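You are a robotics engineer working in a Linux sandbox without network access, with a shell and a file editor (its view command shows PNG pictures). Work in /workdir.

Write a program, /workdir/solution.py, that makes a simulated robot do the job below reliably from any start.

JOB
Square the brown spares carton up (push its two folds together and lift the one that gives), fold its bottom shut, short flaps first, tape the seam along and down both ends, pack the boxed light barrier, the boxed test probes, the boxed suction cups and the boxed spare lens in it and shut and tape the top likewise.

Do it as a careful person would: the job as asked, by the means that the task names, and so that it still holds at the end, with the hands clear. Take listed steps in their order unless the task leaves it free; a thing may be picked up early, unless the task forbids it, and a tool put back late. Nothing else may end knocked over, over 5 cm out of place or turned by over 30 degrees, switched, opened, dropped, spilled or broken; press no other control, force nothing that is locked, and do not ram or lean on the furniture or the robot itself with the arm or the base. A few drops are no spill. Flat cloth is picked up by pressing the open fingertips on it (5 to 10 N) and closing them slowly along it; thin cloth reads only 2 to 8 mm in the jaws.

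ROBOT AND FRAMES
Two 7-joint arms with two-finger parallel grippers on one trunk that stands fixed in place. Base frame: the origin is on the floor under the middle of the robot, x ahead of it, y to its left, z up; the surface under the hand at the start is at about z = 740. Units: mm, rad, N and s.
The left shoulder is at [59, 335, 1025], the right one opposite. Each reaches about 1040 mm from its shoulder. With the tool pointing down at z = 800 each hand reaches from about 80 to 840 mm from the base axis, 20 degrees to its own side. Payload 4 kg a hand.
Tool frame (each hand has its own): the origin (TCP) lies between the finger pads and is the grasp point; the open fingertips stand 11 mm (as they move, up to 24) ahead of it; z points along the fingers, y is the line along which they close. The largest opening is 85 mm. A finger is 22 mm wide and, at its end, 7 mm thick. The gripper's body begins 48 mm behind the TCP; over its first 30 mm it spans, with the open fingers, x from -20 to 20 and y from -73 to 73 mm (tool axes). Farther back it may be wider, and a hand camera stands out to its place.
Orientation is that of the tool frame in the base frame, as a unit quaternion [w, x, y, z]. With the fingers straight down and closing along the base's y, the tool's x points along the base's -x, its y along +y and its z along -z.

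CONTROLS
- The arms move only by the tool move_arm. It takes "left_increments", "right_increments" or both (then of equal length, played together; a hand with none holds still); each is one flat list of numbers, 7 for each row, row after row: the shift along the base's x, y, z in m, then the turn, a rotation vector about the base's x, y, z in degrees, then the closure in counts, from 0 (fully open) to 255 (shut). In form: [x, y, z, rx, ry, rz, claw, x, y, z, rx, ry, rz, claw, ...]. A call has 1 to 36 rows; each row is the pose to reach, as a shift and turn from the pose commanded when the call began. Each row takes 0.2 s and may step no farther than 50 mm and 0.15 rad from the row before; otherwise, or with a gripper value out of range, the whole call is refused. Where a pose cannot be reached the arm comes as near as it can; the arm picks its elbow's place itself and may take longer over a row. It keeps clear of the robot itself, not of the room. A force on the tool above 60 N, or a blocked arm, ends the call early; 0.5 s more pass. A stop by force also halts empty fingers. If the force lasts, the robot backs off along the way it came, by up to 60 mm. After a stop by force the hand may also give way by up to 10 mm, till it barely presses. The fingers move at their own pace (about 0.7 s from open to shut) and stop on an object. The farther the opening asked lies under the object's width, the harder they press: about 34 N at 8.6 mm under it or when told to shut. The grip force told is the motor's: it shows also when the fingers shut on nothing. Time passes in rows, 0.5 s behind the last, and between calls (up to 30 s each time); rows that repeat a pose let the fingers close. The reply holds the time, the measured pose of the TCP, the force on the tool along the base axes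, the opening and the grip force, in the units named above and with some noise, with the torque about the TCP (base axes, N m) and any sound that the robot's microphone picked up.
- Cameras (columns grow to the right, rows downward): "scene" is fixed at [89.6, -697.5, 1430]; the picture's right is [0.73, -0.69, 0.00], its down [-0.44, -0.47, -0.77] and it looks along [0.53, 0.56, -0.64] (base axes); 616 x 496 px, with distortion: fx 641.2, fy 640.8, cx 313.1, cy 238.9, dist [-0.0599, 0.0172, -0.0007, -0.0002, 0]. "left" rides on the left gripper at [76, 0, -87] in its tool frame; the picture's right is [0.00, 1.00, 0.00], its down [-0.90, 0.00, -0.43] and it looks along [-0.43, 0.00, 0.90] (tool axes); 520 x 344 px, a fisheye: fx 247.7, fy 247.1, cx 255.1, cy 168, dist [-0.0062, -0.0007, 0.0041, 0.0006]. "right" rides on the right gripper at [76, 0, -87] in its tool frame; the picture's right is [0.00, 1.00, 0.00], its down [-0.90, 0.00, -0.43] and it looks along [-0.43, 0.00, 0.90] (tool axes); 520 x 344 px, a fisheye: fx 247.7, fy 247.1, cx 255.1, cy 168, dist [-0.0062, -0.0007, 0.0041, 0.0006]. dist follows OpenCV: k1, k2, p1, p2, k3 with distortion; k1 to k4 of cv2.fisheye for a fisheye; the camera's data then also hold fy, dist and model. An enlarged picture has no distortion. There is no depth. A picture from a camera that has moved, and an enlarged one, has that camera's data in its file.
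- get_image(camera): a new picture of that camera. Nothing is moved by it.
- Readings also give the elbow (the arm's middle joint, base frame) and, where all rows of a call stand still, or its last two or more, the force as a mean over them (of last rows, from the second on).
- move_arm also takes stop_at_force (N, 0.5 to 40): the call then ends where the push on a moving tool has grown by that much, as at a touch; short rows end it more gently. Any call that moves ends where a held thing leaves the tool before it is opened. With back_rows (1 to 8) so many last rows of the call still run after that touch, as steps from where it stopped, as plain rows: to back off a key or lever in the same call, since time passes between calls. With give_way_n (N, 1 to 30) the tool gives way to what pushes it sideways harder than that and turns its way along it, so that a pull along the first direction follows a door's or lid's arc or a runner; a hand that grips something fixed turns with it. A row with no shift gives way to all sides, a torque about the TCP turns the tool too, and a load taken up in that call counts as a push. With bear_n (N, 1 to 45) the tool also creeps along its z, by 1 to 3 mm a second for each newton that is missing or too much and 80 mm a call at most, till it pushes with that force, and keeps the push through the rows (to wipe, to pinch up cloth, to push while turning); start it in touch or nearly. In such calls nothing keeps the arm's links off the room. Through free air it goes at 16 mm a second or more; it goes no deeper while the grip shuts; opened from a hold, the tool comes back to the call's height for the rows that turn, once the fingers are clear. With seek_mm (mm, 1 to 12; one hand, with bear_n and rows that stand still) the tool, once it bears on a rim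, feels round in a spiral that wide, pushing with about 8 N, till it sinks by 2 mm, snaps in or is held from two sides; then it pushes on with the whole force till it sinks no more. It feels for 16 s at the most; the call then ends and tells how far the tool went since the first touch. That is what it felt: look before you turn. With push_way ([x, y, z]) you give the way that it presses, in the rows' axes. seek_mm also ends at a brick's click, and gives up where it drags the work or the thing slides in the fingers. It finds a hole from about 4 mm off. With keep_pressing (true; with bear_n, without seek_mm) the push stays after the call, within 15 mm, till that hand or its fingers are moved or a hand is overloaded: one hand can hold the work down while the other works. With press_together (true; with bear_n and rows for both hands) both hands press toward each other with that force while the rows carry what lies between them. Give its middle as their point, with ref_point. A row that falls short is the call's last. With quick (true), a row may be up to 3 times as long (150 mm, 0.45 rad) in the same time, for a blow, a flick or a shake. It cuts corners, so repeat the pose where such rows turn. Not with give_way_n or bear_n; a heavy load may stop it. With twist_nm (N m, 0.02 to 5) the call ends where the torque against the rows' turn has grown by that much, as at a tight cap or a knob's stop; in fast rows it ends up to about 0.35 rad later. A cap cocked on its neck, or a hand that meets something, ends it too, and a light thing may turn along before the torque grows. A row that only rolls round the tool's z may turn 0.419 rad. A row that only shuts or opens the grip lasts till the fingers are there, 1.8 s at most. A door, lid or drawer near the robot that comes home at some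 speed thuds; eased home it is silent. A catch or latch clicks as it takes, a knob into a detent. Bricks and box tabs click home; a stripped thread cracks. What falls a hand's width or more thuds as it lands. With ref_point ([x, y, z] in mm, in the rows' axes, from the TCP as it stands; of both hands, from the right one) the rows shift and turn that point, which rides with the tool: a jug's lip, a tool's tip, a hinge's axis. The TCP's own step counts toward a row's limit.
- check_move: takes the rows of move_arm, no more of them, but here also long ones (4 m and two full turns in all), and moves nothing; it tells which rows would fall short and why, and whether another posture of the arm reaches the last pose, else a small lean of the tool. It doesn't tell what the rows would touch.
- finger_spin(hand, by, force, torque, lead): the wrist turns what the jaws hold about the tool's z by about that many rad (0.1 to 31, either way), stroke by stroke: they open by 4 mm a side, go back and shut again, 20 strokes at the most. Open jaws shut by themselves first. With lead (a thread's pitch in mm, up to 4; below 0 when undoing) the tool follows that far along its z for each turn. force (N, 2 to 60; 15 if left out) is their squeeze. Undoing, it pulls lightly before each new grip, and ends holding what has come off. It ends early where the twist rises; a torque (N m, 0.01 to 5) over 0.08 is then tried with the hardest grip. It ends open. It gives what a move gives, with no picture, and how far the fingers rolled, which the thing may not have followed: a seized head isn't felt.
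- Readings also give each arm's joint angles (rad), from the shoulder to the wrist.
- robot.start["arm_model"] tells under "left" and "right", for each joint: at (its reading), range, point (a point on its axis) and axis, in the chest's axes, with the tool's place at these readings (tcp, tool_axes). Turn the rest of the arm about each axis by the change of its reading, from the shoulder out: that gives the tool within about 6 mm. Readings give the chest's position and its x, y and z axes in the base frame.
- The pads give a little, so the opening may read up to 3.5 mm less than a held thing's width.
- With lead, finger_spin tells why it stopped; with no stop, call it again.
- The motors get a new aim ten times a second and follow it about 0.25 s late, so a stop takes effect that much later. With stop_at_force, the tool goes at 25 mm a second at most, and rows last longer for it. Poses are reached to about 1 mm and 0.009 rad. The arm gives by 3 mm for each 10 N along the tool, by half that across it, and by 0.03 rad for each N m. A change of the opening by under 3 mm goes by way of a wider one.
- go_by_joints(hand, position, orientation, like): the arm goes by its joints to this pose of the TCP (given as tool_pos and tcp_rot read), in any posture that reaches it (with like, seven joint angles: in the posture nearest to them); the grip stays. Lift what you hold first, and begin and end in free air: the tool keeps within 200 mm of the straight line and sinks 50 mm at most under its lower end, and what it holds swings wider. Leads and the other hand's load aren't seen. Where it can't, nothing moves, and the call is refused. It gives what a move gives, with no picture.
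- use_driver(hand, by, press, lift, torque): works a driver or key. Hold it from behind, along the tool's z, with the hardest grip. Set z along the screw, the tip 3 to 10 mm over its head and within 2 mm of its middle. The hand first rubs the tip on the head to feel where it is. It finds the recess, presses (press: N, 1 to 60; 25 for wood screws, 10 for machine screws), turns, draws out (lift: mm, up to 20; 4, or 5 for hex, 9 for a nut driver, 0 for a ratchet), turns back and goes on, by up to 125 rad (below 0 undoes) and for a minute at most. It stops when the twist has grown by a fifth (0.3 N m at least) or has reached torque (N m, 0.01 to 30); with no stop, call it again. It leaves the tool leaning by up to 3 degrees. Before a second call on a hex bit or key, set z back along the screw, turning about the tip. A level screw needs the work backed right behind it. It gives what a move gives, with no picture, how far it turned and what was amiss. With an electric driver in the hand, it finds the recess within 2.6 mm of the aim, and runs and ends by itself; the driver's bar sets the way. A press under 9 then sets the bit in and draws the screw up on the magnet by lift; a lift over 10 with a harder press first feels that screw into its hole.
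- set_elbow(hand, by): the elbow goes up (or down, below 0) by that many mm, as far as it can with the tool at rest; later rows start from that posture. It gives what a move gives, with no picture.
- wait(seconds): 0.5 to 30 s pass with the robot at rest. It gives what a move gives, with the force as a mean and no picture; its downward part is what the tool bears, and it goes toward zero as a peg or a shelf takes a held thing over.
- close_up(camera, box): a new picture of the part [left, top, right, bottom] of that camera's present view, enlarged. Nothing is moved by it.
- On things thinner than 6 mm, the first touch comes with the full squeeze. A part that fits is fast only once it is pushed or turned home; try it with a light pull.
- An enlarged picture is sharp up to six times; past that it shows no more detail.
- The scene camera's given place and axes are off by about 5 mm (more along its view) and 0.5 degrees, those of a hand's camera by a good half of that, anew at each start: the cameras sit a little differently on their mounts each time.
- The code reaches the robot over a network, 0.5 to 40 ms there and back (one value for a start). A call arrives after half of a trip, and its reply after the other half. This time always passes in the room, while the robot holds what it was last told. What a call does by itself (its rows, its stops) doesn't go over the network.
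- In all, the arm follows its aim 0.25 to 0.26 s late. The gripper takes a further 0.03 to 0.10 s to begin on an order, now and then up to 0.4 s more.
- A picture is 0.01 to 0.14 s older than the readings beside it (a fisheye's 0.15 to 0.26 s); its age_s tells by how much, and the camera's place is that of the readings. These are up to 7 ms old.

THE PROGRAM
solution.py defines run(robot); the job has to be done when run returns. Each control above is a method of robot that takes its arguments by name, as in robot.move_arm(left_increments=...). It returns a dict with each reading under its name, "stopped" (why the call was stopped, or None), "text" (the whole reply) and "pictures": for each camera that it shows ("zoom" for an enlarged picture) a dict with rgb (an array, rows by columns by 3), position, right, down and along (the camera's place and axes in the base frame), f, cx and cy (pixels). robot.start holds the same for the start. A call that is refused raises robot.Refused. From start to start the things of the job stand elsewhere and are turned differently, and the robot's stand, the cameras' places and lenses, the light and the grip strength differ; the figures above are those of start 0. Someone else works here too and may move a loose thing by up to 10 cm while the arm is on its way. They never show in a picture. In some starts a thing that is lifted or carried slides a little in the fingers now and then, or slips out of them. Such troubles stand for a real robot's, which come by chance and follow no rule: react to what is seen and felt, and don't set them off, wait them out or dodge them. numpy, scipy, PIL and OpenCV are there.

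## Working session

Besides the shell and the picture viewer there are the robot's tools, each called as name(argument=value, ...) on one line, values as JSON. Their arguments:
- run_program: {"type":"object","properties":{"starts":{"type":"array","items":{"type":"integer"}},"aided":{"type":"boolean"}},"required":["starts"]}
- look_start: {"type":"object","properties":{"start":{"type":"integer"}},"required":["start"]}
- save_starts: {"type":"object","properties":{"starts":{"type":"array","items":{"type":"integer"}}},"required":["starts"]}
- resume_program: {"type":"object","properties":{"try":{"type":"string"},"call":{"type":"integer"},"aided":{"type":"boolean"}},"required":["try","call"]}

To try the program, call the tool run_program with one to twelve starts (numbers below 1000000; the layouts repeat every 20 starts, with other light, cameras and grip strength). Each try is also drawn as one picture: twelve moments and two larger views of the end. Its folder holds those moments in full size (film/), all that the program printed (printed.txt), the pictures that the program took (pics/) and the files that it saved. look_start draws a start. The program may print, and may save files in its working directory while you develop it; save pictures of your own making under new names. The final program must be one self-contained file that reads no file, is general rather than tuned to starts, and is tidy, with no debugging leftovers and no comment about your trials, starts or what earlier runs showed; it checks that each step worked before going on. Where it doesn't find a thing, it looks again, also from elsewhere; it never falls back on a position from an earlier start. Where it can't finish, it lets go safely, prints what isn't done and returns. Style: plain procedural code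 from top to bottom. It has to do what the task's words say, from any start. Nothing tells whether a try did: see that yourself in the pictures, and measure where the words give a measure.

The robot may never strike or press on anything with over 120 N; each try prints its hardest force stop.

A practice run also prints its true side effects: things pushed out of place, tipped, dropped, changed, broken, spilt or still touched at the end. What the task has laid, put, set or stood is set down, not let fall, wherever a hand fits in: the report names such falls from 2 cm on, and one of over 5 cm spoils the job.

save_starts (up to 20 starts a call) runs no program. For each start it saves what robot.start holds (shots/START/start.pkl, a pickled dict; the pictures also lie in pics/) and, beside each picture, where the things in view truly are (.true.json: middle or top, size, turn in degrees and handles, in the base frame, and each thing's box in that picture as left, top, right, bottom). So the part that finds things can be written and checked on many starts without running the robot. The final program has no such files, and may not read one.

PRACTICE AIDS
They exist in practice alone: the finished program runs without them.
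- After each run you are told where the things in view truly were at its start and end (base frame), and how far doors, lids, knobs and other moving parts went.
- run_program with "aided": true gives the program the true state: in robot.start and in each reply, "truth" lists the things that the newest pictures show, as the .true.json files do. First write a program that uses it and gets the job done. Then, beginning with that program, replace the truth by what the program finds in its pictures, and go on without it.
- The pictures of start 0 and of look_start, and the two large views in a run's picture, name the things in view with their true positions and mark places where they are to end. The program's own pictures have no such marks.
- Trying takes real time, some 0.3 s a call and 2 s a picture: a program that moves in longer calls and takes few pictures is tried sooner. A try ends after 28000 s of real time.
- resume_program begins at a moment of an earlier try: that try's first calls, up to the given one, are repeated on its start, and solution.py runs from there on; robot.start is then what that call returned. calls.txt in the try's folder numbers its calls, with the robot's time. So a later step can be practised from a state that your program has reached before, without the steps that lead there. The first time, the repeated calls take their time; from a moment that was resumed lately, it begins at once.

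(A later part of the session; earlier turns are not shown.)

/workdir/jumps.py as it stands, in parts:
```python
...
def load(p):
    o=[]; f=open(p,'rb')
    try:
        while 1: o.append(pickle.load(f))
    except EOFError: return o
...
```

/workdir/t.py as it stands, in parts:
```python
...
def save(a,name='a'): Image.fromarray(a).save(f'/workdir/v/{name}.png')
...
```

run_program(starts=[200,201,202,203,204,205,206,207,208,209], aided=false)

```text
start 200: the program ran to its end; ended at 968 s after 419 calls; force stops 0; side effects: none; picture: runs/094_start200/film.png
truly, at the start (base frame, mm): brown spares carton middle [565.0, -147.0, 742.0], turned -108.0 degrees; boxed light barrier middle [499.0, 59.0, 756.0], turned -104.0 degrees; brown spares carton inside top [523.0, -133.0, 813.0], turned -108.0 degrees; boxed test probes middle [384.0, -52.0, 753.0], turned -72.0 degrees; boxed suction cups middle [584.0, 58.0, 757.0], turned 76.0 degrees; boxed spare lens middle [705.0, 103.0, 760.0], turned -151.0 degrees; brown spares carton back wall middle [521.0, -280.0, 751.0], turned to 178.0 degrees (shut 90.0, open 0.0); brown spares carton back top flap middle [603.0, -307.0, 751.0], turned to 0.0 degrees (shut 90.0, open 0.0); brown spares carton back bottom flap middle [439.0, -253.0, 751.0], turned to 0.0 degrees (shut 90.0, open 0.0); red tape gun middle [539.0, -516.0, 769.0], turned 10.0 degrees; brown spares carton left bottom flap middle [496.0, -93.0, 748.0], turned to 0.0 degrees (shut 90.0, open 0.0); cream tape roll middle [430.0, 310.0, 764.0], turned -90.0 degrees; brown spares carton left wall middle [574.0, -118.0, 748.0], turned to 2.0 degrees (shut 90.0, open 0.0); brown spares carton front top flap middle [647.0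, -174.0, 742.0], turned to 0.0 degrees (shut 90.0, open 0.0); brown spares carton front bottom flap middle [483.0, -120.0, 742.0], turned to 0.0 degrees (shut 90.0, open 0.0); brown spares carton left top flap middle [653.0, -144.0, 748.0], turned to 0.0 degrees (shut 90.0, open 0.0)
truly, at the end (base frame, mm): brown spares carton middle [532.0, -181.0, 792.0], turned -83.0 degrees; cream tape roll middle [430.0, 310.0, 764.0], turned -90.0 degrees; red tape gun middle [542.0, -516.0, 769.0], turned 9.0 degrees; brown spares carton right top flap middle [468.0, -258.0, 839.0], turned to 90.0 degrees (shut 90.0, open 0.0); brown spares carton right wall middle [474.0, -293.0, 792.0], turned to 88.5 degrees (shut 90.0, open 0.0); brown tape roll middle [460.0, -710.0, 764.0], turned -90.0 degrees; brown spares carton back top flap middle [425.0, -198.0, 843.0], turned to 90.2 degrees (shut 90.0, open 0.0); brown spares carton front top flap middle [496.0, -185.0, 843.0], turned to 90.3 degrees (shut 90.0, open 0.0); cream tape roll middle [700.0, 300.0, 764.0], turned -90.0 degrees
truly, parts that move: brown spares carton back wall turns from 90 (shut) to 0 (open) degrees: 178 at the start, 84.4 to 178 on the way, 91.5 at the end; brown spares carton back top flap turns from 90 (shut) to 0 (open) degrees: 0 at the start, -0.4 to 90.3 on the way, 90.2 at the end; brown spares carton back bottom flap turns from 90 (shut) to 0 (open) degrees: 0 at the start, -0.2 to 90.3 on the way, 90 at the end; brown spares carton left bottom flap turns from 90 (shut) to 0 (open) degrees: 0 at the start, 0 to 94.2 on the way, 89.7 at the end; brown spares carton left wall turns from 90 (shut) to 0 (open) degrees: 2 at the start, 2 to 95.6 on the way, 88.5 at the end; brown spares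 carton front top flap turns from 90 (shut) to 0 (open) degrees: 0 at the start, -4.3 to 90.3 on the way, 90.3 at the end; brown spares carton front bottom flap turns from 90 (shut) to 0 (open) degrees: 0 at the start, 0 to 90.3 on the way, 90 at the end; brown spares carton left top flap turns from 90 (shut) to 0 (open) degrees: 0 at the start, 0 to 92.1 on the way, 90 at the end
The carton is packed, shut and taped.

start 201: the program ran to its end; ended at 1023 s after 457 calls; force stops 0; side effects: none; picture: runs/094_start201/film.png
truly, at the start (base frame, mm): brown spares carton middle [406.0, -206.0, 742.0], turned -74.0 degrees; boxed light barrier middle [523.0, 175.0, 756.0], turned 17.0 degrees; brown spares carton inside top [363.0, -218.0, 813.0], turned -74.0 degrees; boxed test probes middle [375.0, -1.0, 753.0], turned 136.0 degrees; boxed suction cups middle [492.0, 66.0, 757.0], turned 0.0 degrees; boxed spare lens middle [488.0, -38.0, 760.0], turned -153.0 degrees; brown spares carton back wall middle [444.0, -341.0, 751.0], turned to 178.0 degrees (shut 90.0, open 0.0); brown spares carton back top flap middle [527.0, -317.0, 751.0], turned to 0.0 degrees (shut 90.0, open 0.0); brown spares carton right wall middle [453.0, -370.0, 744.0], turned to 2.0 degrees (shut 90.0, open 0.0); brown spares carton right top flap middle [532.0, -347.0, 744.0], turned to -0.0 degrees (shut 90.0, open 0.0); brown spares carton left top flap middle [477.0, -155.0, 748.0], turned to 0.0 degrees (shut 90.0, open 0.0); brown spares carton back bottom flap middle [361.0, -364.0, 751.0], turned to 0.0 degrees (shut 90.0, open 0.0); brown spares carton front top flap middle [489.0, -182.0, 742.0], turned to 0.0 degrees (shut 90.0, open 0.0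); brown spares carton left wall middle [398.0, -177.0, 748.0], turned to 2.0 degrees (shut 90.0, open 0.0); cream tape roll middle [380.0, 260.0, 764.0], turned -90.0 degrees; brown spares carton right bottom flap middle [373.0, -392.0, 744.0], turned to -0.0 degrees (shut 90.0, open 0.0)
truly, at the end (base frame, mm): brown spares carton middle [536.0, -176.0, 792.0], turned -81.0 degrees; cream tape roll middle [380.0, 260.0, 764.0], turned -90.0 degrees; red tape gun middle [490.0, -567.0, 769.0], turned 9.0 degrees; brown spares carton right top flap middle [474.0, -255.0, 839.0], turned to 90.0 degrees (shut 90.0, open 0.0); brown spares carton right wall middle [481.0, -290.0, 792.0], turned to 88.4 degrees (shut 90.0, open 0.0); cream tape roll middle [650.0, 250.0, 764.0], turned -90.0 degrees; brown spares carton back top flap middle [430.0, -196.0, 843.0], turned to 90.2 degrees (shut 90.0, open 0.0); brown tape roll middle [411.0, -764.0, 764.0], turned -89.0 degrees; brown spares carton front top flap middle [501.0, -182.0, 843.0], turned to 90.3 degrees (shut 90.0, open 0.0)
truly, parts that move: brown spares carton back wall turns from 90 (shut) to 0 (open) degrees: 178 at the start, 82.6 to 178 on the way, 91.6 at the end; brown spares carton back top flap turns from 90 (shut) to 0 (open) degrees: 0 at the start, -0.8 to 90.3 on the way, 90.2 at the end; brown spares carton right wall turns from 90 (shut) to 0 (open) degrees: 2 at the start, 2 to 97.4 on the way, 88.4 at the end; brown spares carton right top flap turns from 90 (shut) to 0 (open) degrees: -0 at the start, -0 to 91.9 on the way, 90 at the end; brown spares carton left top flap turns from 90 (shut) to 0 (open) degrees: 0 at the start, 0 to 91.3 on the way, 90 at the end; brown spares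 carton back bottom flap turns from 90 (shut) to 0 (open) degrees: 0 at the start, 0 to 90.3 on the way, 90 at the end; brown spares carton front top flap turns from 90 (shut) to 0 (open) degrees: 0 at the start, -7.5 to 90.3 on the way, 90.3 at the end; brown spares carton left wall turns from 90 (shut) to 0 (open) degrees: 2 at the start, 2 to 97.4 on the way, 88.4 at the end
The carton is packed, shut and taped.

start 202: the program ran to its end; ended at 927 s after 394 calls; force stops 0; side effects: none; picture: runs/094_start202/film.png
truly, at the start (base frame, mm): brown spares carton middle [528.0, -180.0, 742.0], turned -89.0 degrees; boxed light barrier middle [484.0, -2.0, 756.0], turned 161.0 degrees; brown spares carton inside top [483.0, -181.0, 813.0], turned -89.0 degrees; boxed test probes middle [361.0, 150.0, 753.0], turned 37.0 degrees; boxed suction cups middle [706.0, 23.0, 757.0], turned -24.0 degrees; boxed spare lens middle [502.0, 187.0, 760.0], turned -48.0 degrees; brown spares carton back wall middle [530.0, -320.0, 751.0], turned to 178.0 degrees (shut 90.0, open 0.0); brown spares carton back bottom flap middle [444.0, -322.0, 751.0], turned to 0.0 degrees (shut 90.0, open 0.0); brown spares carton back top flap middle [616.0, -319.0, 751.0], turned to 0.0 degrees (shut 90.0, open 0.0); red tape gun middle [489.0, -516.0, 769.0], turned 10.0 degrees; brown spares carton front bottom flap middle [442.0, -182.0, 742.0], turned to 0.0 degrees (shut 90.0, open 0.0); brown spares carton left wall middle [527.0, -150.0, 748.0], turned to 2.0 degrees (shut 90.0, open 0.0); brown spares carton left bottom flap middle [445.0, -152.0, 748.0], turned to 0.0 degrees (shut 90.0, open 0.0); cream tape roll middle [380.0, 310.0, 764.0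], turned -90.0 degrees; brown spares carton front top flap middle [614.0, -179.0, 742.0], turned to 0.0 degrees (shut 90.0, open 0.0); brown spares carton left top flap middle [610.0, -149.0, 748.0], turned to 0.0 degrees (shut 90.0, open 0.0)
truly, at the end (base frame, mm): brown spares carton middle [529.0, -183.0, 792.0], turned -84.0 degrees; cream tape roll middle [380.0, 310.0, 764.0], turned -90.0 degrees; red tape gun middle [494.0, -516.0, 769.0], turned 10.0 degrees; brown spares carton right top flap middle [464.0, -258.0, 839.0], turned to 90.0 degrees (shut 90.0, open 0.0); brown spares carton right wall middle [468.0, -294.0, 792.0], turned to 88.5 degrees (shut 90.0, open 0.0); brown tape roll middle [410.0, -710.0, 764.0], turned -90.0 degrees; cream tape roll middle [650.0, 300.0, 764.0], turned -90.0 degrees; brown spares carton back top flap middle [422.0, -198.0, 843.0], turned to 90.1 degrees (shut 90.0, open 0.0); brown spares carton front top flap middle [494.0, -187.0, 843.0], turned to 90.3 degrees (shut 90.0, open 0.0); brown tape roll middle [630.0, -710.0, 764.0], turned -90.0 degrees
truly, parts that move: brown spares carton back wall turns from 90 (shut) to 0 (open) degrees: 178 at the start, 83.4 to 178 on the way, 91.5 at the end; brown spares carton back bottom flap turns from 90 (shut) to 0 (open) degrees: 0 at the start, -0.4 to 90.3 on the way, 90 at the end; brown spares carton back top flap turns from 90 (shut) to 0 (open) degrees: 0 at the start, -0.3 to 90.3 on the way, 90.1 at the end; brown spares carton front bottom flap turns from 90 (shut) to 0 (open) degrees: 0 at the start, 0 to 90.3 on the way, 90 at the end; brown spares carton left wall turns from 90 (shut) to 0 (open) degrees: 2 at the start, 2 to 96.6 on the way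, 88.5 at the end; brown spares carton left bottom flap turns from 90 (shut) to 0 (open) degrees: 0 at the start, 0 to 94.4 on the way, 89.7 at the end; brown spares carton front top flap turns from 90 (shut) to 0 (open) degrees: 0 at the start, -4.7 to 90.3 on the way, 90.3 at the end; brown spares carton left top flap turns from 90 (shut) to 0 (open) degrees: 0 at the start, 0 to 91.9 on the way, 90 at the end
The carton is packed, shut and taped.

start 203: the program ran to its end; ended at 1043 s after 448 calls; force stops 0; side effects: none; picture: runs/094_start203/film.png
truly, at the start (base frame, mm): brown spares carton middle [333.0, -188.0, 742.0], turned -93.0 degrees; boxed light barrier middle [231.0, 115.0, 756.0], turned 86.0 degrees; brown spares carton inside top [288.0, -186.0, 813.0], turned -93.0 degrees; boxed test probes middle [565.0, 77.0, 753.0], turned -170.0 degrees; boxed suction cups middle [378.0, -33.0, 757.0], turned 0.0 degrees; boxed spare lens middle [364.0, 122.0, 760.0], turned -65.0 degrees; brown spares carton back top flap middle [412.0, -333.0, 751.0], turned to 0.0 degrees (shut 90.0, open 0.0); red tape gun middle [389.0, -516.0, 769.0], turned 10.0 degrees; leaflet middle [714.0, -273.0, 873.0], turned -92.0 degrees; brown spares carton back wall middle [326.0, -328.0, 751.0], turned to 178.0 degrees (shut 90.0, open 0.0); brown spares carton right wall middle [324.0, -358.0, 744.0], turned to 2.0 degrees (shut 90.0, open 0.0); cream tape roll middle [550.0, 300.0, 764.0], turned -90.0 degrees; brown spares carton left top flap middle [417.0, -163.0, 748.0], turned to 0.0 degrees (shut 90.0, open 0.0); brown spares carton front top flap middle [419.0, -193.0, 742.0], turned to 0.0 degrees (shut 90.0, open 0.0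); cream tape roll middle [280.0, 310.0, 764.0], turned -90.0 degrees; brown spares carton left wall middle [334.0, -158.0, 748.0], turned to 2.0 degrees (shut 90.0, open 0.0)
truly, at the end (base frame, mm): brown spares carton middle [533.0, -178.0, 792.0], turned -80.0 degrees; red tape gun middle [394.0, -521.0, 769.0], turned 14.0 degrees; cream tape roll middle [550.0, 300.0, 764.0], turned -90.0 degrees; brown spares carton right top flap middle [473.0, -257.0, 839.0], turned to 90.0 degrees (shut 90.0, open 0.0); cream tape roll middle [280.0, 310.0, 764.0], turned -90.0 degrees; brown spares carton right wall middle [479.0, -292.0, 792.0], turned to 88.7 degrees (shut 90.0, open 0.0); brown tape roll middle [530.0, -710.0, 764.0], turned -90.0 degrees; brown tape roll middle [310.0, -710.0, 764.0], turned -90.0 degrees; brown spares carton back top flap middle [427.0, -199.0, 843.0], turned to 90.2 degrees (shut 90.0, open 0.0); brown spares carton front top flap middle [498.0, -184.0, 843.0], turned to 90.3 degrees (shut 90.0, open 0.0)
truly, parts that move: brown spares carton back top flap turns from 90 (shut) to 0 (open) degrees: 0 at the start, -0.7 to 90.3 on the way, 90.2 at the end; brown spares carton back wall turns from 90 (shut) to 0 (open) degrees: 178 at the start, 82.6 to 178 on the way, 91.3 at the end; brown spares carton right wall turns from 90 (shut) to 0 (open) degrees: 2 at the start, 2 to 97.4 on the way, 88.7 at the end; brown spares carton left top flap turns from 90 (shut) to 0 (open) degrees: 0 at the start, 0 to 90.8 on the way, 90 at the end; brown spares carton front top flap turns from 90 (shut) to 0 (open) degrees: 0 at the start, -5.6 to 90.3 on the way, 90.3 at the end; brown spares carton left wall turns from 90 (shut) to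 0 (open) degrees: 2 at the start, 2 to 97.4 on the way, 88.7 at the end; brown spares carton back bottom flap turns from 90 (shut) to 0 (open) degrees: 0 at the start, 0 to 90.3 on the way, 90 at the end; brown spares carton front bottom flap turns from 90 (shut) to 0 (open) degrees: 0 at the start, 0 to 90.3 on the way, 90 at the end
Packing is interrupted: the boxed light barrier has slipped out of the fingers.
The carton is packed, shut and taped.

start 204: the program ran to its end; ended at 929 s after 400 calls; force stops 0; side effects: none; picture: runs/094_start204/film.png
truly, at the start (base frame, mm): brown spares carton middle [453.0, -171.0, 742.0], turned -79.0 degrees; boxed light barrier middle [315.0, 10.0, 756.0], turned -53.0 degrees; brown spares carton inside top [409.0, -180.0, 813.0], turned -79.0 degrees; boxed test probes middle [457.0, 158.0, 753.0], turned 103.0 degrees; boxed suction cups middle [507.0, 38.0, 757.0], turned -11.0 degrees; boxed spare lens middle [637.0, 83.0, 760.0], turned -53.0 degrees; brown spares carton back wall middle [479.0, -308.0, 751.0], turned to 178.0 degrees (shut 90.0, open 0.0); brown spares carton back bottom flap middle [394.0, -325.0, 751.0], turned to 0.0 degrees (shut 90.0, open 0.0); brown spares carton right wall middle [485.0, -338.0, 744.0], turned to 2.0 degrees (shut 90.0, open 0.0); brown spares carton right bottom flap middle [404.0, -354.0, 744.0], turned to -0.0 degrees (shut 90.0, open 0.0); brown spares carton back top flap middle [564.0, -292.0, 751.0], turned to 0.0 degrees (shut 90.0, open 0.0); brown spares carton right top flap middle [566.0, -322.0, 744.0], turned to -0.0 degrees (shut 90.0, open 0.0); brown spares carton front bottom flap middle [368.0, -187.0, 742.0], turned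 to 0.0 degrees (shut 90.0, open 0.0); brown spares carton left wall middle [447.0, -141.0, 748.0], turned to 2.0 degrees (shut 90.0, open 0.0); brown spares carton left bottom flap middle [366.0, -157.0, 748.0], turned to 0.0 degrees (shut 90.0, open 0.0); brown spares carton front top flap middle [537.0, -155.0, 742.0], turned to 0.0 degrees (shut 90.0, open 0.0)
truly, at the end (base frame, mm): brown spares carton middle [533.0, -185.0, 792.0], turned -82.0 degrees; red tape gun middle [448.0, -565.0, 769.0], turned 10.0 degrees; cream tape roll middle [330.0, 260.0, 764.0], turned -90.0 degrees; brown spares carton right top flap middle [471.0, -263.0, 839.0], turned to 89.8 degrees (shut 90.0, open 0.0); cream tape roll middle [600.0, 250.0, 764.0], turned -90.0 degrees; brown spares carton right wall middle [476.0, -298.0, 792.0], turned to 88.4 degrees (shut 90.0, open 0.0); brown spares carton back top flap middle [427.0, -204.0, 843.0], turned to 89.9 degrees (shut 90.0, open 0.0); brown tape roll middle [360.0, -760.0, 764.0], turned -90.0 degrees; brown spares carton front top flap middle [498.0, -190.0, 843.0], turned to 90.1 degrees (shut 90.0, open 0.0)
truly, parts that move: brown spares carton back wall turns from 90 (shut) to 0 (open) degrees: 178 at the start, 84.5 to 178 on the way, 91.6 at the end; brown spares carton back bottom flap turns from 90 (shut) to 0 (open) degrees: 0 at the start, 0 to 90.3 on the way, 90 at the end; brown spares carton right wall turns from 90 (shut) to 0 (open) degrees: 2 at the start, 2 to 95.5 on the way, 88.4 at the end; brown spares carton right bottom flap turns from 90 (shut) to 0 (open) degrees: -0 at the start, -0 to 91.8 on the way, 89.7 at the end; brown spares carton back top flap turns from 90 (shut) to 0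 (open) degrees: 0 at the start, 0 to 90.3 on the way, 89.9 at the end; brown spares carton right top flap turns from 90 (shut) to 0 (open) degrees: -0 at the start, -0 to 91.7 on the way, 89.8 at the end; brown spares carton front bottom flap turns from 90 (shut) to 0 (open) degrees: 0 at the start, 0 to 90.3 on the way, 90 at the end; brown spares carton left wall turns from 90 (shut) to 0 (open) degrees: 2 at the start, 2 to 95.5 on the way, 88.4 at the end
The carton is packed, shut and taped.

start 205: the program ran to its end; ended at 953 s after 414 calls; force stops 0; side effects: none; picture: runs/094_start205/film.png
truly, at the start (base frame, mm): brown spares carton middle [331.0, -165.0, 742.0], turned -80.0 degrees; boxed light barrier middle [262.0, 131.0, 756.0], turned 5.0 degrees; brown spares carton inside top [288.0, -173.0, 813.0], turned -80.0 degrees; boxed test probes middle [517.0, -2.0, 753.0], turned 56.0 degrees; boxed suction cups middle [409.0, 70.0, 757.0], turned -93.0 degrees; boxed spare lens middle [448.0, 184.0, 760.0], turned 51.0 degrees; brown spares carton back top flap middle [441.0, -287.0, 751.0], turned to 0.0 degrees (shut 90.0, open 0.0); brown spares carton back wall middle [356.0, -302.0, 751.0], turned to 178.0 degrees (shut 90.0, open 0.0); brown spares carton front top flap middle [416.0, -149.0, 742.0], turned to 0.0 degrees (shut 90.0, open 0.0); brown spares carton left top flap middle [407.0, -120.0, 748.0], turned to 0.0 degrees (shut 90.0, open 0.0); leaflet middle [747.0, -223.0, 873.0], turned -90.0 degrees; cream tape roll middle [550.0, 300.0, 764.0], turned -90.0 degrees; brown spares carton left wall middle [326.0, -135.0, 748.0], turned to 2.0 degrees (shut 90.0, open 0.0); brown spares carton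 back bottom flap middle [271.0, -318.0, 751.0], turned to 0.0 degrees (shut 90.0, open 0.0); red tape gun middle [389.0, -516.0, 769.0], turned 10.0 degrees; cream tape roll middle [280.0, 310.0, 764.0], turned -90.0 degrees
truly, at the end (base frame, mm): brown spares carton middle [531.0, -181.0, 792.0], turned -82.0 degrees; red tape gun middle [401.0, -522.0, 769.0], turned 15.0 degrees; cream tape roll middle [550.0, 300.0, 764.0], turned -90.0 degrees; brown spares carton right top flap middle [469.0, -259.0, 839.0], turned to 90.0 degrees (shut 90.0, open 0.0); cream tape roll middle [280.0, 310.0, 764.0], turned -90.0 degrees; brown spares carton right wall middle [475.0, -294.0, 792.0], turned to 88.5 degrees (shut 90.0, open 0.0); brown tape roll middle [530.0, -710.0, 764.0], turned -90.0 degrees; brown tape roll middle [310.0, -710.0, 764.0], turned -90.0 degrees; brown spares carton back top flap middle [425.0, -200.0, 843.0], turned to 90.2 degrees (shut 90.0, open 0.0); brown spares carton front top flap middle [496.0, -187.0, 843.0], turned to 90.3 degrees (shut 90.0, open 0.0)
truly, parts that move: brown spares carton back top flap turns from 90 (shut) to 0 (open) degrees: 0 at the start, -0.3 to 90.3 on the way, 90.2 at the end; brown spares carton back wall turns from 90 (shut) to 0 (open) degrees: 178 at the start, 84 to 178 on the way, 91.5 at the end; brown spares carton front top flap turns from 90 (shut) to 0 (open) degrees: 0 at the start, -6.3 to 90.3 on the way, 90.3 at the end; brown spares carton left top flap turns from 90 (shut) to 0 (open) degrees: 0 at the start, 0 to 92.1 on the way, 90 at the end; brown spares carton left wall turns from 90 (shut) to 0 (open) degrees: 2 at the start, 2 to 96 on the way, 88.5 at the end; brown spares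 carton back bottom flap turns from 90 (shut) to 0 (open) degrees: 0 at the start, 0 to 90.3 on the way, 90 at the end; brown spares carton front bottom flap turns from 90 (shut) to 0 (open) degrees: 0 at the start, 0 to 90.3 on the way, 90 at the end; brown spares carton right wall turns from 90 (shut) to 0 (open) degrees: 2 at the start, 2 to 88.6 on the way, 88.5 at the end
The carton is packed, shut and taped.

start 206: the program ran to its end; ended at 1010 s after 419 calls; force stops 0; side effects: none; picture: runs/094_start206/film.png
truly, at the start (base frame, mm): brown spares carton middle [381.0, -187.0, 742.0], turned 0.0 degrees; boxed light barrier middle [230.0, 56.0, 756.0], turned 88.0 degrees; brown spares carton inside top [381.0, -232.0, 813.0], turned 0.0 degrees; boxed test probes middle [436.0, 71.0, 753.0], turned -71.0 degrees; boxed suction cups middle [357.0, 75.0, 757.0], turned 101.0 degrees; boxed spare lens middle [561.0, 163.0, 760.0], turned 80.0 degrees; brown spares carton back bottom flap middle [521.0, -273.0, 751.0], turned to 0.0 degrees (shut 90.0, open 0.0); brown spares carton front bottom flap middle [381.0, -274.0, 742.0], turned to 0.0 degrees (shut 90.0, open 0.0); brown spares carton left bottom flap middle [351.0, -270.0, 748.0], turned to 0.0 degrees (shut 90.0, open 0.0); red tape gun middle [389.0, -516.0, 769.0], turned 10.0 degrees; brown spares carton back wall middle [521.0, -187.0, 751.0], turned to 178.0 degrees (shut 90.0, open 0.0); brown spares carton left wall middle [351.0, -188.0, 748.0], turned to 2.0 degrees (shut 90.0, open 0.0); brown spares carton back top flap middle [521.0, -100.0, 751.0], turned to 0.0 degrees (shut 90.0, open 0.0); cream tape roll middle [550.0, 300.0, 764.0], turned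 -90.0 degrees; leaflet middle [734.0, -165.0, 873.0], turned -85.0 degrees; brown spares carton left top flap middle [351.0, -105.0, 748.0], turned to 0.0 degrees (shut 90.0, open 0.0)
truly, at the end (base frame, mm): brown spares carton middle [534.0, -182.0, 792.0], turned -82.0 degrees; red tape gun middle [393.0, -523.0, 769.0], turned 13.0 degrees; cream tape roll middle [550.0, 300.0, 764.0], turned -90.0 degrees; brown spares carton right top flap middle [471.0, -260.0, 839.0], turned to 90.0 degrees (shut 90.0, open 0.0); cream tape roll middle [280.0, 310.0, 764.0], turned -90.0 degrees; brown spares carton right wall middle [477.0, -295.0, 792.0], turned to 88.5 degrees (shut 90.0, open 0.0); brown tape roll middle [530.0, -710.0, 764.0], turned -90.0 degrees; brown tape roll middle [310.0, -710.0, 764.0], turned -90.0 degrees; brown spares carton back top flap middle [427.0, -201.0, 843.0], turned to 90.2 degrees (shut 90.0, open 0.0); brown spares carton front top flap middle [498.0, -187.0, 843.0], turned to 90.3 degrees (shut 90.0, open 0.0)
truly, parts that move: brown spares carton back bottom flap turns from 90 (shut) to 0 (open) degrees: 0 at the start, 0 to 90.3 on the way, 90 at the end; brown spares carton front bottom flap turns from 90 (shut) to 0 (open) degrees: 0 at the start, 0 to 90.3 on the way, 90 at the end; brown spares carton left bottom flap turns from 90 (shut) to 0 (open) degrees: 0 at the start, 0 to 92.6 on the way, 89.7 at the end; brown spares carton back wall turns from 90 (shut) to 0 (open) degrees: 178 at the start, 83.5 to 178 on the way, 91.5 at the end; brown spares carton left wall turns from 90 (shut) to 0 (open) degrees: 2 at the start, 2 to 96.5 on the way, 88.5 at the end; brown spares carton back top flap turns from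 90 (shut) to 0 (open) degrees: 0 at the start, 0 to 90.3 on the way, 90.2 at the end; brown spares carton left top flap turns from 90 (shut) to 0 (open) degrees: 0 at the start, 0 to 91.2 on the way, 90 at the end; brown spares carton right bottom flap turns from 90 (shut) to 0 (open) degrees: -0 at the start, -0 to 93.4 on the way, 89.7 at the end
The carton is packed, shut and taped.

start 207: the program ran to its end; ended at 956 s after 406 calls; force stops 0; side effects: none; picture: runs/094_start207/film.png
truly, at the start (base frame, mm): brown spares carton middle [464.0, -217.0, 742.0], turned -93.0 degrees; boxed light barrier middle [362.0, 82.0, 756.0], turned 137.0 degrees; brown spares carton inside top [419.0, -214.0, 813.0], turned -93.0 degrees; boxed test probes middle [607.0, 125.0, 753.0], turned -92.0 degrees; boxed suction cups middle [587.0, 4.0, 757.0], turned -137.0 degrees; boxed spare lens middle [487.0, -33.0, 760.0], turned -15.0 degrees; brown spares carton back wall middle [455.0, -357.0, 751.0], turned to 178.0 degrees (shut 90.0, open 0.0); brown spares carton back bottom flap middle [369.0, -351.0, 751.0], turned to 0.0 degrees (shut 90.0, open 0.0); brown spares carton back top flap middle [541.0, -362.0, 751.0], turned to 0.0 degrees (shut 90.0, open 0.0); brown spares carton left wall middle [466.0, -187.0, 748.0], turned to 2.0 degrees (shut 90.0, open 0.0); cream tape roll middle [650.0, 250.0, 764.0], turned -90.0 degrees; brown spares carton front bottom flap middle [378.0, -212.0, 742.0], turned to 0.0 degrees (shut 90.0, open 0.0); brown spares carton front top flap middle [550.0, -222.0, 742.0], turned to 0.0 degrees (shut 90.0, open 0.0); brown spares carton left bottom flap middle [383.0, -182.0, 748.0], turned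 to 0.0 degrees (shut 90.0, open 0.0); brown spares carton left top flap middle [548.0, -192.0, 748.0], turned to 0.0 degrees (shut 90.0, open 0.0); cream tape roll middle [380.0, 260.0, 764.0], turned -90.0 degrees
truly, at the end (base frame, mm): brown spares carton middle [532.0, -182.0, 792.0], turned -81.0 degrees; cream tape roll middle [380.0, 260.0, 764.0], turned -90.0 degrees; red tape gun middle [491.0, -566.0, 769.0], turned 10.0 degrees; brown spares carton right top flap middle [470.0, -260.0, 839.0], turned to 89.9 degrees (shut 90.0, open 0.0); brown spares carton right wall middle [476.0, -296.0, 792.0], turned to 88.5 degrees (shut 90.0, open 0.0); cream tape roll middle [650.0, 250.0, 764.0], turned -90.0 degrees; brown spares carton back top flap middle [425.0, -202.0, 843.0], turned to 90.0 degrees (shut 90.0, open 0.0); brown tape roll middle [410.0, -760.0, 764.0], turned -90.0 degrees; brown spares carton front top flap middle [496.0, -188.0, 843.0], turned to 90.2 degrees (shut 90.0, open 0.0)
truly, parts that move: brown spares carton back wall turns from 90 (shut) to 0 (open) degrees: 178 at the start, 82.9 to 178 on the way, 91.5 at the end; brown spares carton back bottom flap turns from 90 (shut) to 0 (open) degrees: 0 at the start, 0 to 90.3 on the way, 90 at the end; brown spares carton back top flap turns from 90 (shut) to 0 (open) degrees: 0 at the start, -0.4 to 90.3 on the way, 90 at the end; brown spares carton left wall turns from 90 (shut) to 0 (open) degrees: 2 at the start, 2 to 97.1 on the way, 88.5 at the end; brown spares carton front bottom flap turns from 90 (shut) to 0 (open) degrees: 0 at the start, 0 to 90.3 on the way, 90 at the end; brown spares carton front top flap turns from 90 (shut) to 0 (open) degrees: 0 at the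 start, -4.9 to 90.3 on the way, 90.2 at the end; brown spares carton left bottom flap turns from 90 (shut) to 0 (open) degrees: 0 at the start, 0 to 93.3 on the way, 89.7 at the end; brown spares carton left top flap turns from 90 (shut) to 0 (open) degrees: 0 at the start, 0 to 91.6 on the way, 89.9 at the end
The carton is packed, shut and taped.

start 208: the program ran to its end; ended at 1046 s after 460 calls; force stops 0; side effects: none; picture: runs/094_start208/film.png
truly, at the start (base frame, mm): brown spares carton middle [469.0, -130.0, 742.0], turned -92.0 degrees; boxed light barrier middle [409.0, 35.0, 756.0], turned -21.0 degrees; brown spares carton inside top [425.0, -128.0, 813.0], turned -92.0 degrees; boxed test probes middle [627.0, 47.0, 753.0], turned 72.0 degrees; boxed suction cups middle [296.0, 20.0, 757.0], turned -165.0 degrees; boxed spare lens middle [431.0, 135.0, 760.0], turned 132.0 degrees; brown spares carton back top flap middle [550.0, -273.0, 751.0], turned to 0.0 degrees (shut 90.0, open 0.0); brown spares carton back wall middle [464.0, -269.0, 751.0], turned to 178.0 degrees (shut 90.0, open 0.0); leaflet middle [746.0, -226.0, 873.0], turned -93.0 degrees; brown spares carton back bottom flap middle [377.0, -266.0, 751.0], turned to 0.0 degrees (shut 90.0, open 0.0); red tape gun middle [439.0, -516.0, 769.0], turned 10.0 degrees; brown spares carton front top flap middle [555.0, -133.0, 742.0], turned to 0.0 degrees (shut 90.0, open 0.0); cream tape roll middle [600.0, 300.0, 764.0], turned -90.0 degrees; brown spares carton left top flap middle [553.0, -103.0, 748.0], turned to 0.0 degrees (shut 90.0, open 0.0); brown spares carton left wall middle [470.0, -100.0, 748.0], turned to 2.0 degrees (shut 90.0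, open 0.0); brown spares carton front bottom flap middle [383.0, -126.0, 742.0], turned to 0.0 degrees (shut 90.0, open 0.0)
truly, at the end (base frame, mm): brown spares carton middle [537.0, -183.0, 792.0], turned -82.0 degrees; red tape gun middle [452.0, -516.0, 769.0], turned 9.0 degrees; cream tape roll middle [330.0, 310.0, 764.0], turned -90.0 degrees; brown spares carton right top flap middle [474.0, -260.0, 839.0], turned to 90.0 degrees (shut 90.0, open 0.0); cream tape roll middle [600.0, 300.0, 764.0], turned -90.0 degrees; brown spares carton right wall middle [479.0, -295.0, 792.0], turned to 88.4 degrees (shut 90.0, open 0.0); brown tape roll middle [360.0, -710.0, 764.0], turned -90.0 degrees; brown spares carton back top flap middle [430.0, -201.0, 843.0], turned to 90.1 degrees (shut 90.0, open 0.0); brown tape roll middle [580.0, -710.0, 764.0], turned -90.0 degrees; brown spares carton front top flap middle [501.0, -187.0, 843.0], turned to 90.3 degrees (shut 90.0, open 0.0)
truly, parts that move: brown spares carton back top flap turns from 90 (shut) to 0 (open) degrees: 0 at the start, -1.1 to 90.3 on the way, 90.1 at the end; brown spares carton back wall turns from 90 (shut) to 0 (open) degrees: 178 at the start, 83.9 to 178 on the way, 91.6 at the end; brown spares carton back bottom flap turns from 90 (shut) to 0 (open) degrees: 0 at the start, -0.4 to 90.4 on the way, 90 at the end; brown spares carton front top flap turns from 90 (shut) to 0 (open) degrees: 0 at the start, -4.7 to 90.3 on the way, 90.3 at the end; brown spares carton left top flap turns from 90 (shut) to 0 (open) degrees: 0 at the start, 0 to 92.2 on the way, 90 at the end; brown spares carton left wall turns from 90 (shut) to 0 (open) degrees: 2 at the start, 2 to 96.1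 on the way, 88.4 at the end; brown spares carton front bottom flap turns from 90 (shut) to 0 (open) degrees: 0 at the start, 0 to 90.3 on the way, 90 at the end; brown spares carton right wall turns from 90 (shut) to 0 (open) degrees: 2 at the start, 2 to 88.7 on the way, 88.4 at the end
The carton is packed, shut and taped.

start 209: the program ran to its end; ended at 1021 s after 445 calls; force stops 0; side effects: none; picture: runs/094_start209/film.png
truly, at the start (base frame, mm): boxed light barrier middle [602.0, 5.0, 756.0], turned -57.0 degrees; brown spares carton inside top [500.0, -239.0, 813.0], turned -153.0 degrees; boxed test probes middle [471.0, -65.0, 753.0], turned 56.0 degrees; boxed suction cups middle [295.0, -51.0, 757.0], turned -84.0 degrees; boxed spare lens middle [503.0, 29.0, 760.0], turned -64.0 degrees; brown spares carton back top flap middle [435.0, -419.0, 751.0], turned to 0.0 degrees (shut 90.0, open 0.0); brown spares carton right top flap middle [407.0, -429.0, 744.0], turned to -0.0 degrees (shut 90.0, open 0.0); cream tape roll middle [330.0, 210.0, 764.0], turned -90.0 degrees; brown spares carton back wall middle [396.0, -342.0, 751.0], turned to 178.0 degrees (shut 90.0, open 0.0); brown spares carton front top flap middle [560.0, -355.0, 742.0], turned to 0.0 degrees (shut 90.0, open 0.0); brown spares carton left top flap middle [585.0, -338.0, 748.0], turned to 0.0 degrees (shut 90.0, open 0.0); brown spares carton right wall middle [369.0, -356.0, 744.0], turned to 2.0 degrees (shut 90.0, open 0.0); brown spares carton left wall middle [547.0, -265.0, 748.0], turned to 2.0 degrees (shut 90.0, open 0.0); red tape gun middle [439.0, -616.0, 769.0], turned 10.0 degrees; brown spares carton back bottom flap middle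 [357.0, -265.0, 751.0], turned to 0.0 degrees (shut 90.0, open 0.0); brown spares carton right bottom flap middle [332.0, -283.0, 744.0], turned to -0.0 degrees (shut 90.0, open 0.0)
truly, at the end (base frame, mm): brown spares carton middle [534.0, -182.0, 792.0], turned -83.0 degrees; red tape gun middle [440.0, -617.0, 769.0], turned 9.0 degrees; cream tape roll middle [330.0, 210.0, 764.0], turned -90.0 degrees; brown spares carton right top flap middle [471.0, -259.0, 839.0], turned to 89.9 degrees (shut 90.0, open 0.0); brown spares carton right wall middle [476.0, -294.0, 792.0], turned to 88.5 degrees (shut 90.0, open 0.0); cream tape roll middle [600.0, 200.0, 764.0], turned -90.0 degrees; brown spares carton back top flap middle [427.0, -199.0, 843.0], turned to 90.0 degrees (shut 90.0, open 0.0); brown spares carton front top flap middle [499.0, -187.0, 843.0], turned to 90.2 degrees (shut 90.0, open 0.0)
truly, parts that move: brown spares carton back top flap turns from 90 (shut) to 0 (open) degrees: 0 at the start, 0 to 90.3 on the way, 90 at the end; brown spares carton right top flap turns from 90 (shut) to 0 (open) degrees: -0 at the start, -0.1 to 92.7 on the way, 89.9 at the end; brown spares carton back wall turns from 90 (shut) to 0 (open) degrees: 178 at the start, 83.5 to 178 on the way, 91.5 at the end; brown spares carton front top flap turns from 90 (shut) to 0 (open) degrees: 0 at the start, -4.7 to 90.3 on the way, 90.2 at the end; brown spares carton left top flap turns from 90 (shut) to 0 (open) degrees: 0 at the start, 0 to 92.8 on the way, 89.9 at the end; brown spares carton right wall turns from 90 (shut) to 0 (open) degrees: 2 at the start, 2 to 96.5 on the way, 88.5 at the end; brown spares carton left wall turns from 90 (shut) to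 0 (open) degrees: 2 at the start, 2 to 96.5 on the way, 88.5 at the end; brown spares carton back bottom flap turns from 90 (shut) to 0 (open) degrees: 0 at the start, -0.2 to 90.3 on the way, 90 at the end
The carton is packed, shut and taped.
```

```bash
cd /workdir && cat > check.py <<'E'
# usage: check.py RUN out first count : per start: bottom strip (right end, left end), packed boxes, top strip (right end, left end)
import sys,glob,json,numpy as np
from PIL import Image,ImageDraw
run,out,a,n=sys.argv[1],sys.argv[2],int(sys.argv[3]),int(sys.argv[4])
D=sorted(glob.glob(f'runs/{run}_start*'))[a:a+n]; W,H=250,190
o=Image.new('RGB',(5*W,H*len(D)))
for r,d in enumerate(D):
    P=[p for p in sorted(glob.glob(d+'/pics/*.png'),key=lambda p:int(p.split('/')[-1].split('_')[0])) if 'scene' not in p]
    J=[json.load(open(p[:-4]+'.json')) for p in P]
    pairs=[i for i in range(len(P)-1) if 'right' in P[i] and 'left' in P[i+1] and J[i]['along'][1]>.4 and J[i+1]['along'][1]<-.4 and J[i]['along'][2]<-.5]
    b=[i for i in pairs if J[i]['position'][2]>1030][-1]; t=pairs[-1]
    inside=[i for i in range(b,t) if 'left' in P[i] and J[i]['along'][2]<-.9 and J[i]['position'][2]>1150 and J[i]['position'][1]<-100][-1]
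    for c,i in enumerate((b,b+1,inside,t,t+1)):
        im=Image.open(P[i]).convert('RGB').crop((130,5,380,195))
        if c!=2: im=im.rotate(180)
        o.paste(im,(c*W,r*H))
    ImageDraw.Draw(o).text((3,r*H+3),d[-3:],fill='yellow')
o.save(out)
E
python3 check.py 094 v/a.png 0 5; python3 check.py 094 v/b.png 5 5
```

```text
(no output)
```

View /workdir/v/a.png

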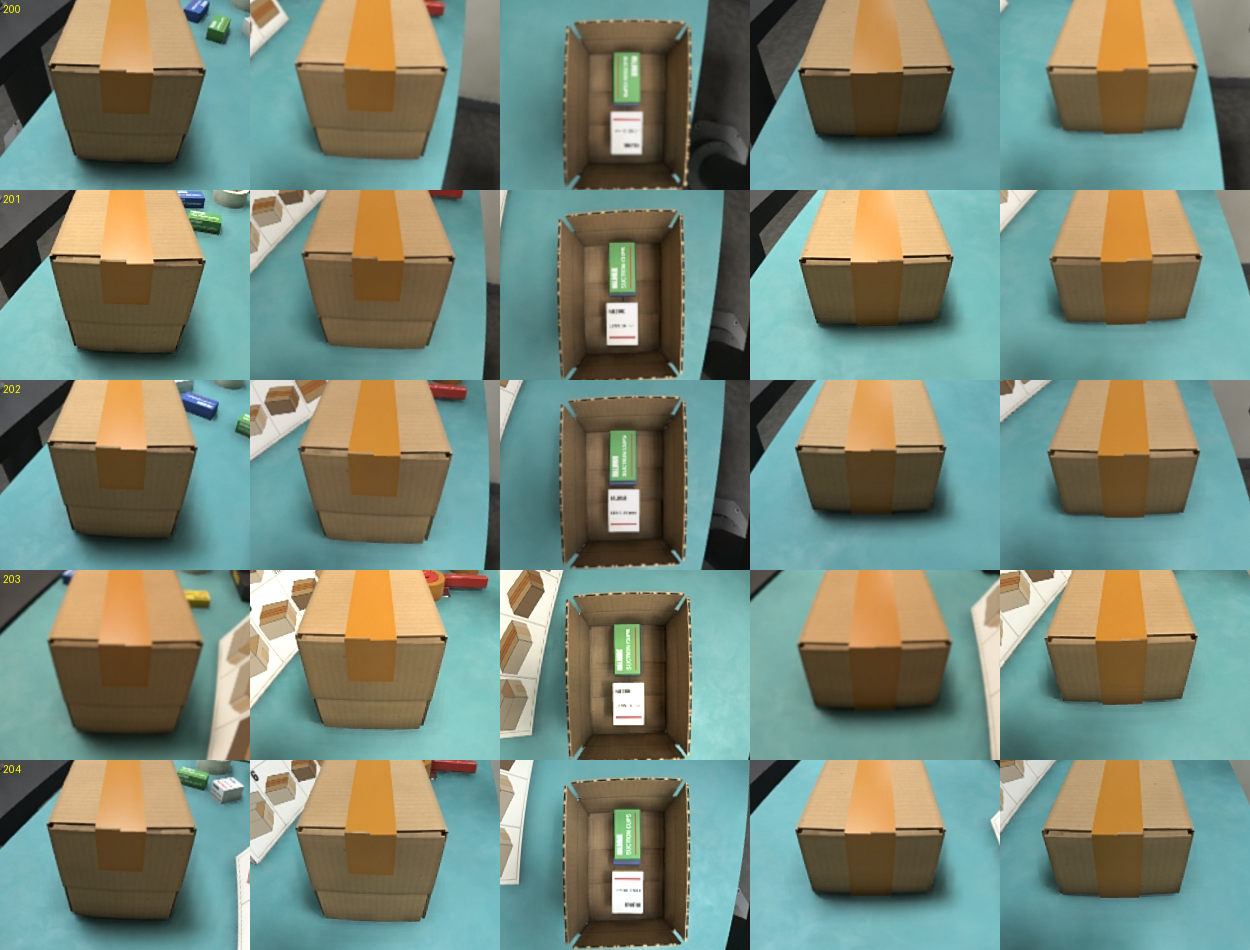

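View /workdir/v/b.png

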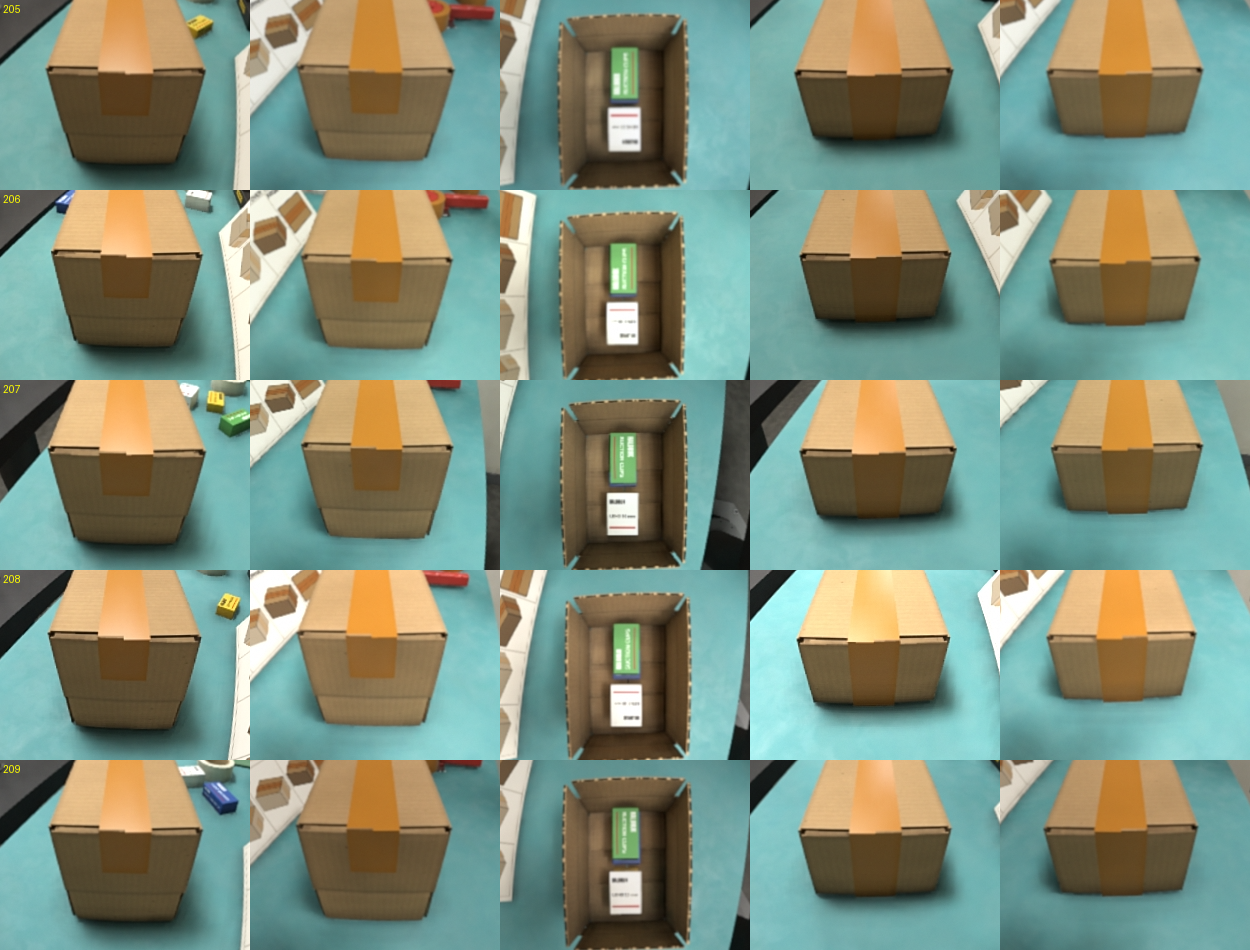

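```bash
cd /workdir && cat jumps.py | head -30; python3 jumps.py 2>&1 | tail -20 | cut -c1-160; grep -h -E "^    boxed" runs/*/log.txt | sed -E 's/ +/ /g' | sort | uniq | cut -c1-60
```

```text
# usage: jumps.py rundirs : things that changed place between pictures
import sys,pickle,numpy as np,os
def load(p):
    o=[]; f=open(p,'rb')
    try:
        while 1: o.append(pickle.load(f))
    except EOFError: return o
for d in sys.argv[1:]:
    if not os.path.exists(d+'/calls.pkl'): continue
    C=load(d+'/calls.pkl'); last={}; out=[]; near={}
    for c in C:
        n,k,kw,r=c[:4]
        if 'left_tool_pos' in r:
            for name,(p,y,n0) in last.items():
                near[name]=min(near.get(name,1e9),*[np.linalg.norm(np.array(r[h+'_tool_pos'])-p) for h in('left','right')])
        if k!='get_image' or not r.get('truth'): continue
        for t in r['truth']:
            if 'centre' not in t or 'now' in t or 'roll' in t['name'] or t['centre'][2]>790: continue
            p=np.array(t['centre']); name=t['name']
            if name in last and np.linalg.norm(p-last[name][0])>8 and near.get(name,1e9)>(150 if 'carton' in name else 70) and not('boxed' in name and np.linalg.norm(last[name][0][:2]-[450,-150])<130 and n>200):
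                out.append('%s #%d-%d t%.0f by %s near %.0f'%(name,last[name][2],n,r.get('clock',0),(p-last[name][0]).round(),near.get(name,0)))
            last[name]=(p,t.get('yaw'),n); near[name]=1e9
    if out: print(d,len(C),'; '.join(out)[:300])
 boxed light barrier [ 558. 213.8 1039.9]
 boxed spare lens [ 453.7 -160.2 1039.2]
 boxed spare lens [ 458.6 -133.5 1057.4]
 boxed spare lens [ 481.4 -123.7 1041.3]
 boxed spare lens [374.4 128.9 834. ]
 boxed spare lens [546.2 120.6 832.5]
 boxed test probes [ 469.9 -78.9 1057.8]
 boxed test probes [438.7 61.5 820.8]
 boxed test probes [492.1 188.1 819. ]
```

```bash
cd /workdir && python3 jumps.py runs/07[04]_* runs/082_* runs/088_* 2>&1 | cut -c1-260; for f in $(grep -l -E "^    boxed.* 10[0-9][0-9]\." runs/*/log.txt); do echo $f; grep -B3 -A6 -E "^    boxed.* 10[0-9][0-9]\." $f | sed -E 's/ +/ /g' | cut -c1-110 | grep -E "SLIP|lifted|share|fallen|boxed"; done | head -50
```

```text
runs/074_start113 453 brown spares carton #74-79 t0 by [ 6. 10. -6.] near 334
runs/074_start120 443 brown spares carton #103-108 t0 by [13. 10. -9.] near 336
runs/074_start121 443 brown spares carton #103-108 t0 by [10. 12. -9.] near 336
runs/074_start123 463 brown spares carton #79-84 t0 by [ 5. 13. -7.] near 336
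runs/074_start125 466 brown spares carton #89-94 t0 by [ 4. 11. -6.] near 336
runs/074_start126 502 brown spares carton #95-100 t0 by [ 5. 10. -6.] near 335
runs/074_start130 454 brown spares carton #89-94 t0 by [10. 11. -9.] near 335
runs/074_start131 430 brown spares carton #90-95 t0 by [ 5. 11. -6.] near 337
runs/074_start134 497 brown spares carton #85-90 t0 by [ 4. 13. -7.] near 338
runs/074_start137 455 brown spares carton #100-105 t0 by [ 3.  8. -6.] near 335
runs/082_start142 474 brown spares carton #79-84 t0 by [ 7. 10. -5.] near 335
runs/082_start144 414 brown spares carton #89-94 t0 by [ 2. 12. -5.] near 338
runs/082_start147 415 brown spares carton #93-98 t0 by [ 5. 10. -6.] near 337
runs/082_start148 444 brown spares carton #121-126 t0 by [ 6. 13. -7.] near 336
runs/082_start149 499 brown spares carton #123-128 t0 by [ 9. 11. -7.] near 339
runs/082_start152 432 brown spares carton #103-108 t0 by [ 5. 12. -7.] near 337
runs/082_start154 454 brown spares carton #75-80 t0 by [ 9. 11. -9.] near 337
runs/082_start155 446 brown spares carton #103-108 t0 by [ 3.  9. -6.] near 336
runs/082_start156 433 brown spares carton #74-79 t0 by [ 6. 12. -8.] near 338
runs/082_start157 422 brown spares carton #81-86 t0 by [ 6. 10. -6.] near 337
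runs/082_start158 427 brown spares carton #103-108 t0 by [ 4. 11. -6.] near 334
runs/082_start159 503 brown spares carton #108-113 t0 by [ 5. 10. -6.] near 336
runs/088_start160 428 brown spares carton #103-108 t0 by [ 6. 12. -6.] near 340
runs/088_start161 428 brown spares carton #103-108 t0 by [ 5.  9. -6.] near 336
runs/088_start163 418 brown spares carton #79-84 t0 by [ 6. 10. -6.] near 335
runs/088_start165 435 brown spares carton #95-100 t0 by [ 6.  8. -8.] near 337
runs/088_start166 481 brown spares carton #114-119 t0 by [ 5. 10. -6.] near 338
runs/088_start170 518 red tape gun #421-435 t0 by [49. 33.  6.] near 71
runs/088_start171 468 brown spares carton #104-109 t0 by [ 3. 11. -6.] near 337
runs/088_start176 181 brown spares carton #74-79 t0 by [ 6. 11. -7.] near 336
runs/074_start126/log.txt
lifted t796 #349 F [ 0.6 -0.8 -1.4] [-0.1 -0.1 -0.2] w 48 50 
SLIPPED t801 #352 F [ 0.9 0.3 -0.8] [-0.1 0.7 0.4] w 38 50 {'thud': 1}
 boxed spare lens [ 453.7 -160.2 1039.2]
 share 0.0 0.005320236
 fallen {(66, 48, 40): (3161, np.float64(1.0)), (66, 40, 48): (2575, np.float64(0.89)), (48, 40, 66): (1950, n
runs/082_start156/log.txt
lifted t837 #387 F [-0.8 0.8 -1.1] [-0.6 0.7 0.5] w 48 49 
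SLIPPED t842 #390 F [-1. -1.4 -0.7] [-0.6 0. -0.3] w 38 49 {'thud': 1}
 boxed spare lens [ 458.6 -133.5 1057.4]
 share 0.014480895 0.016218117
 fallen {(66, 48, 40): (3020, np.float64(0.99)), (66, 40, 48): (2430, np.float64(0.88)), (48, 40, 66): (1867, 
runs/084_start156/log.txt
lifted t536 #227 F [-0.5 0.1 -1.1] [-0.4 0.3 0.1] w 45 49 
SLIPPED t538 #229 F [0. 0.5 1.1] [-0.7 0.4 -0.2] w 36 49 {'thud': 1}
 boxed light barrier [ 558. 213.8 1039.9]
 share 0.0 0.0
 fallen {(90, 46, 32): (3857, np.float64(1.0)), (90, 32, 46): (2550, np.float64(0.7)), (46, 32, 90): (1507, np
runs/088_start166/log.txt
lifted t770 #339 F [ 0.2 -0.2 -1.1] [ 0.2 -0.2 0.9] w 48 49 
SLIPPED t774 #342 F [-2.6 -2.5 -0.2] [ 0. -1.2 0.1] w 38 49 {'thud': 1}
 boxed spare lens [ 481.4 -123.7 1041.3]
 share 0.0065335836
 fallen {(66, 48, 40): (2980, np.float64(0.97)), (66, 40, 48): (2425, np.float64(0.83)), (48, 40, 66): (1898, 
runs/088_start171/log.txt
lifted t628 #277 F [-0.2 -0.4 -0.3] [-0.8 0.6 0.1] w 42 48 
SLIPPED t633 #280 F [-0.7 -0.8 0.4] [-0.4 -0.6 -0.2] w 32 48 {'thud': 1}
 boxed test probes [ 469.9 -78.9 1057.8]
 share 0.0
 fallen {(70, 42, 26): (2566, np.float64(0.83)), (70, 26, 42): (1622, np.float64(0.71)), (42, 26, 70): (1075, 
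```

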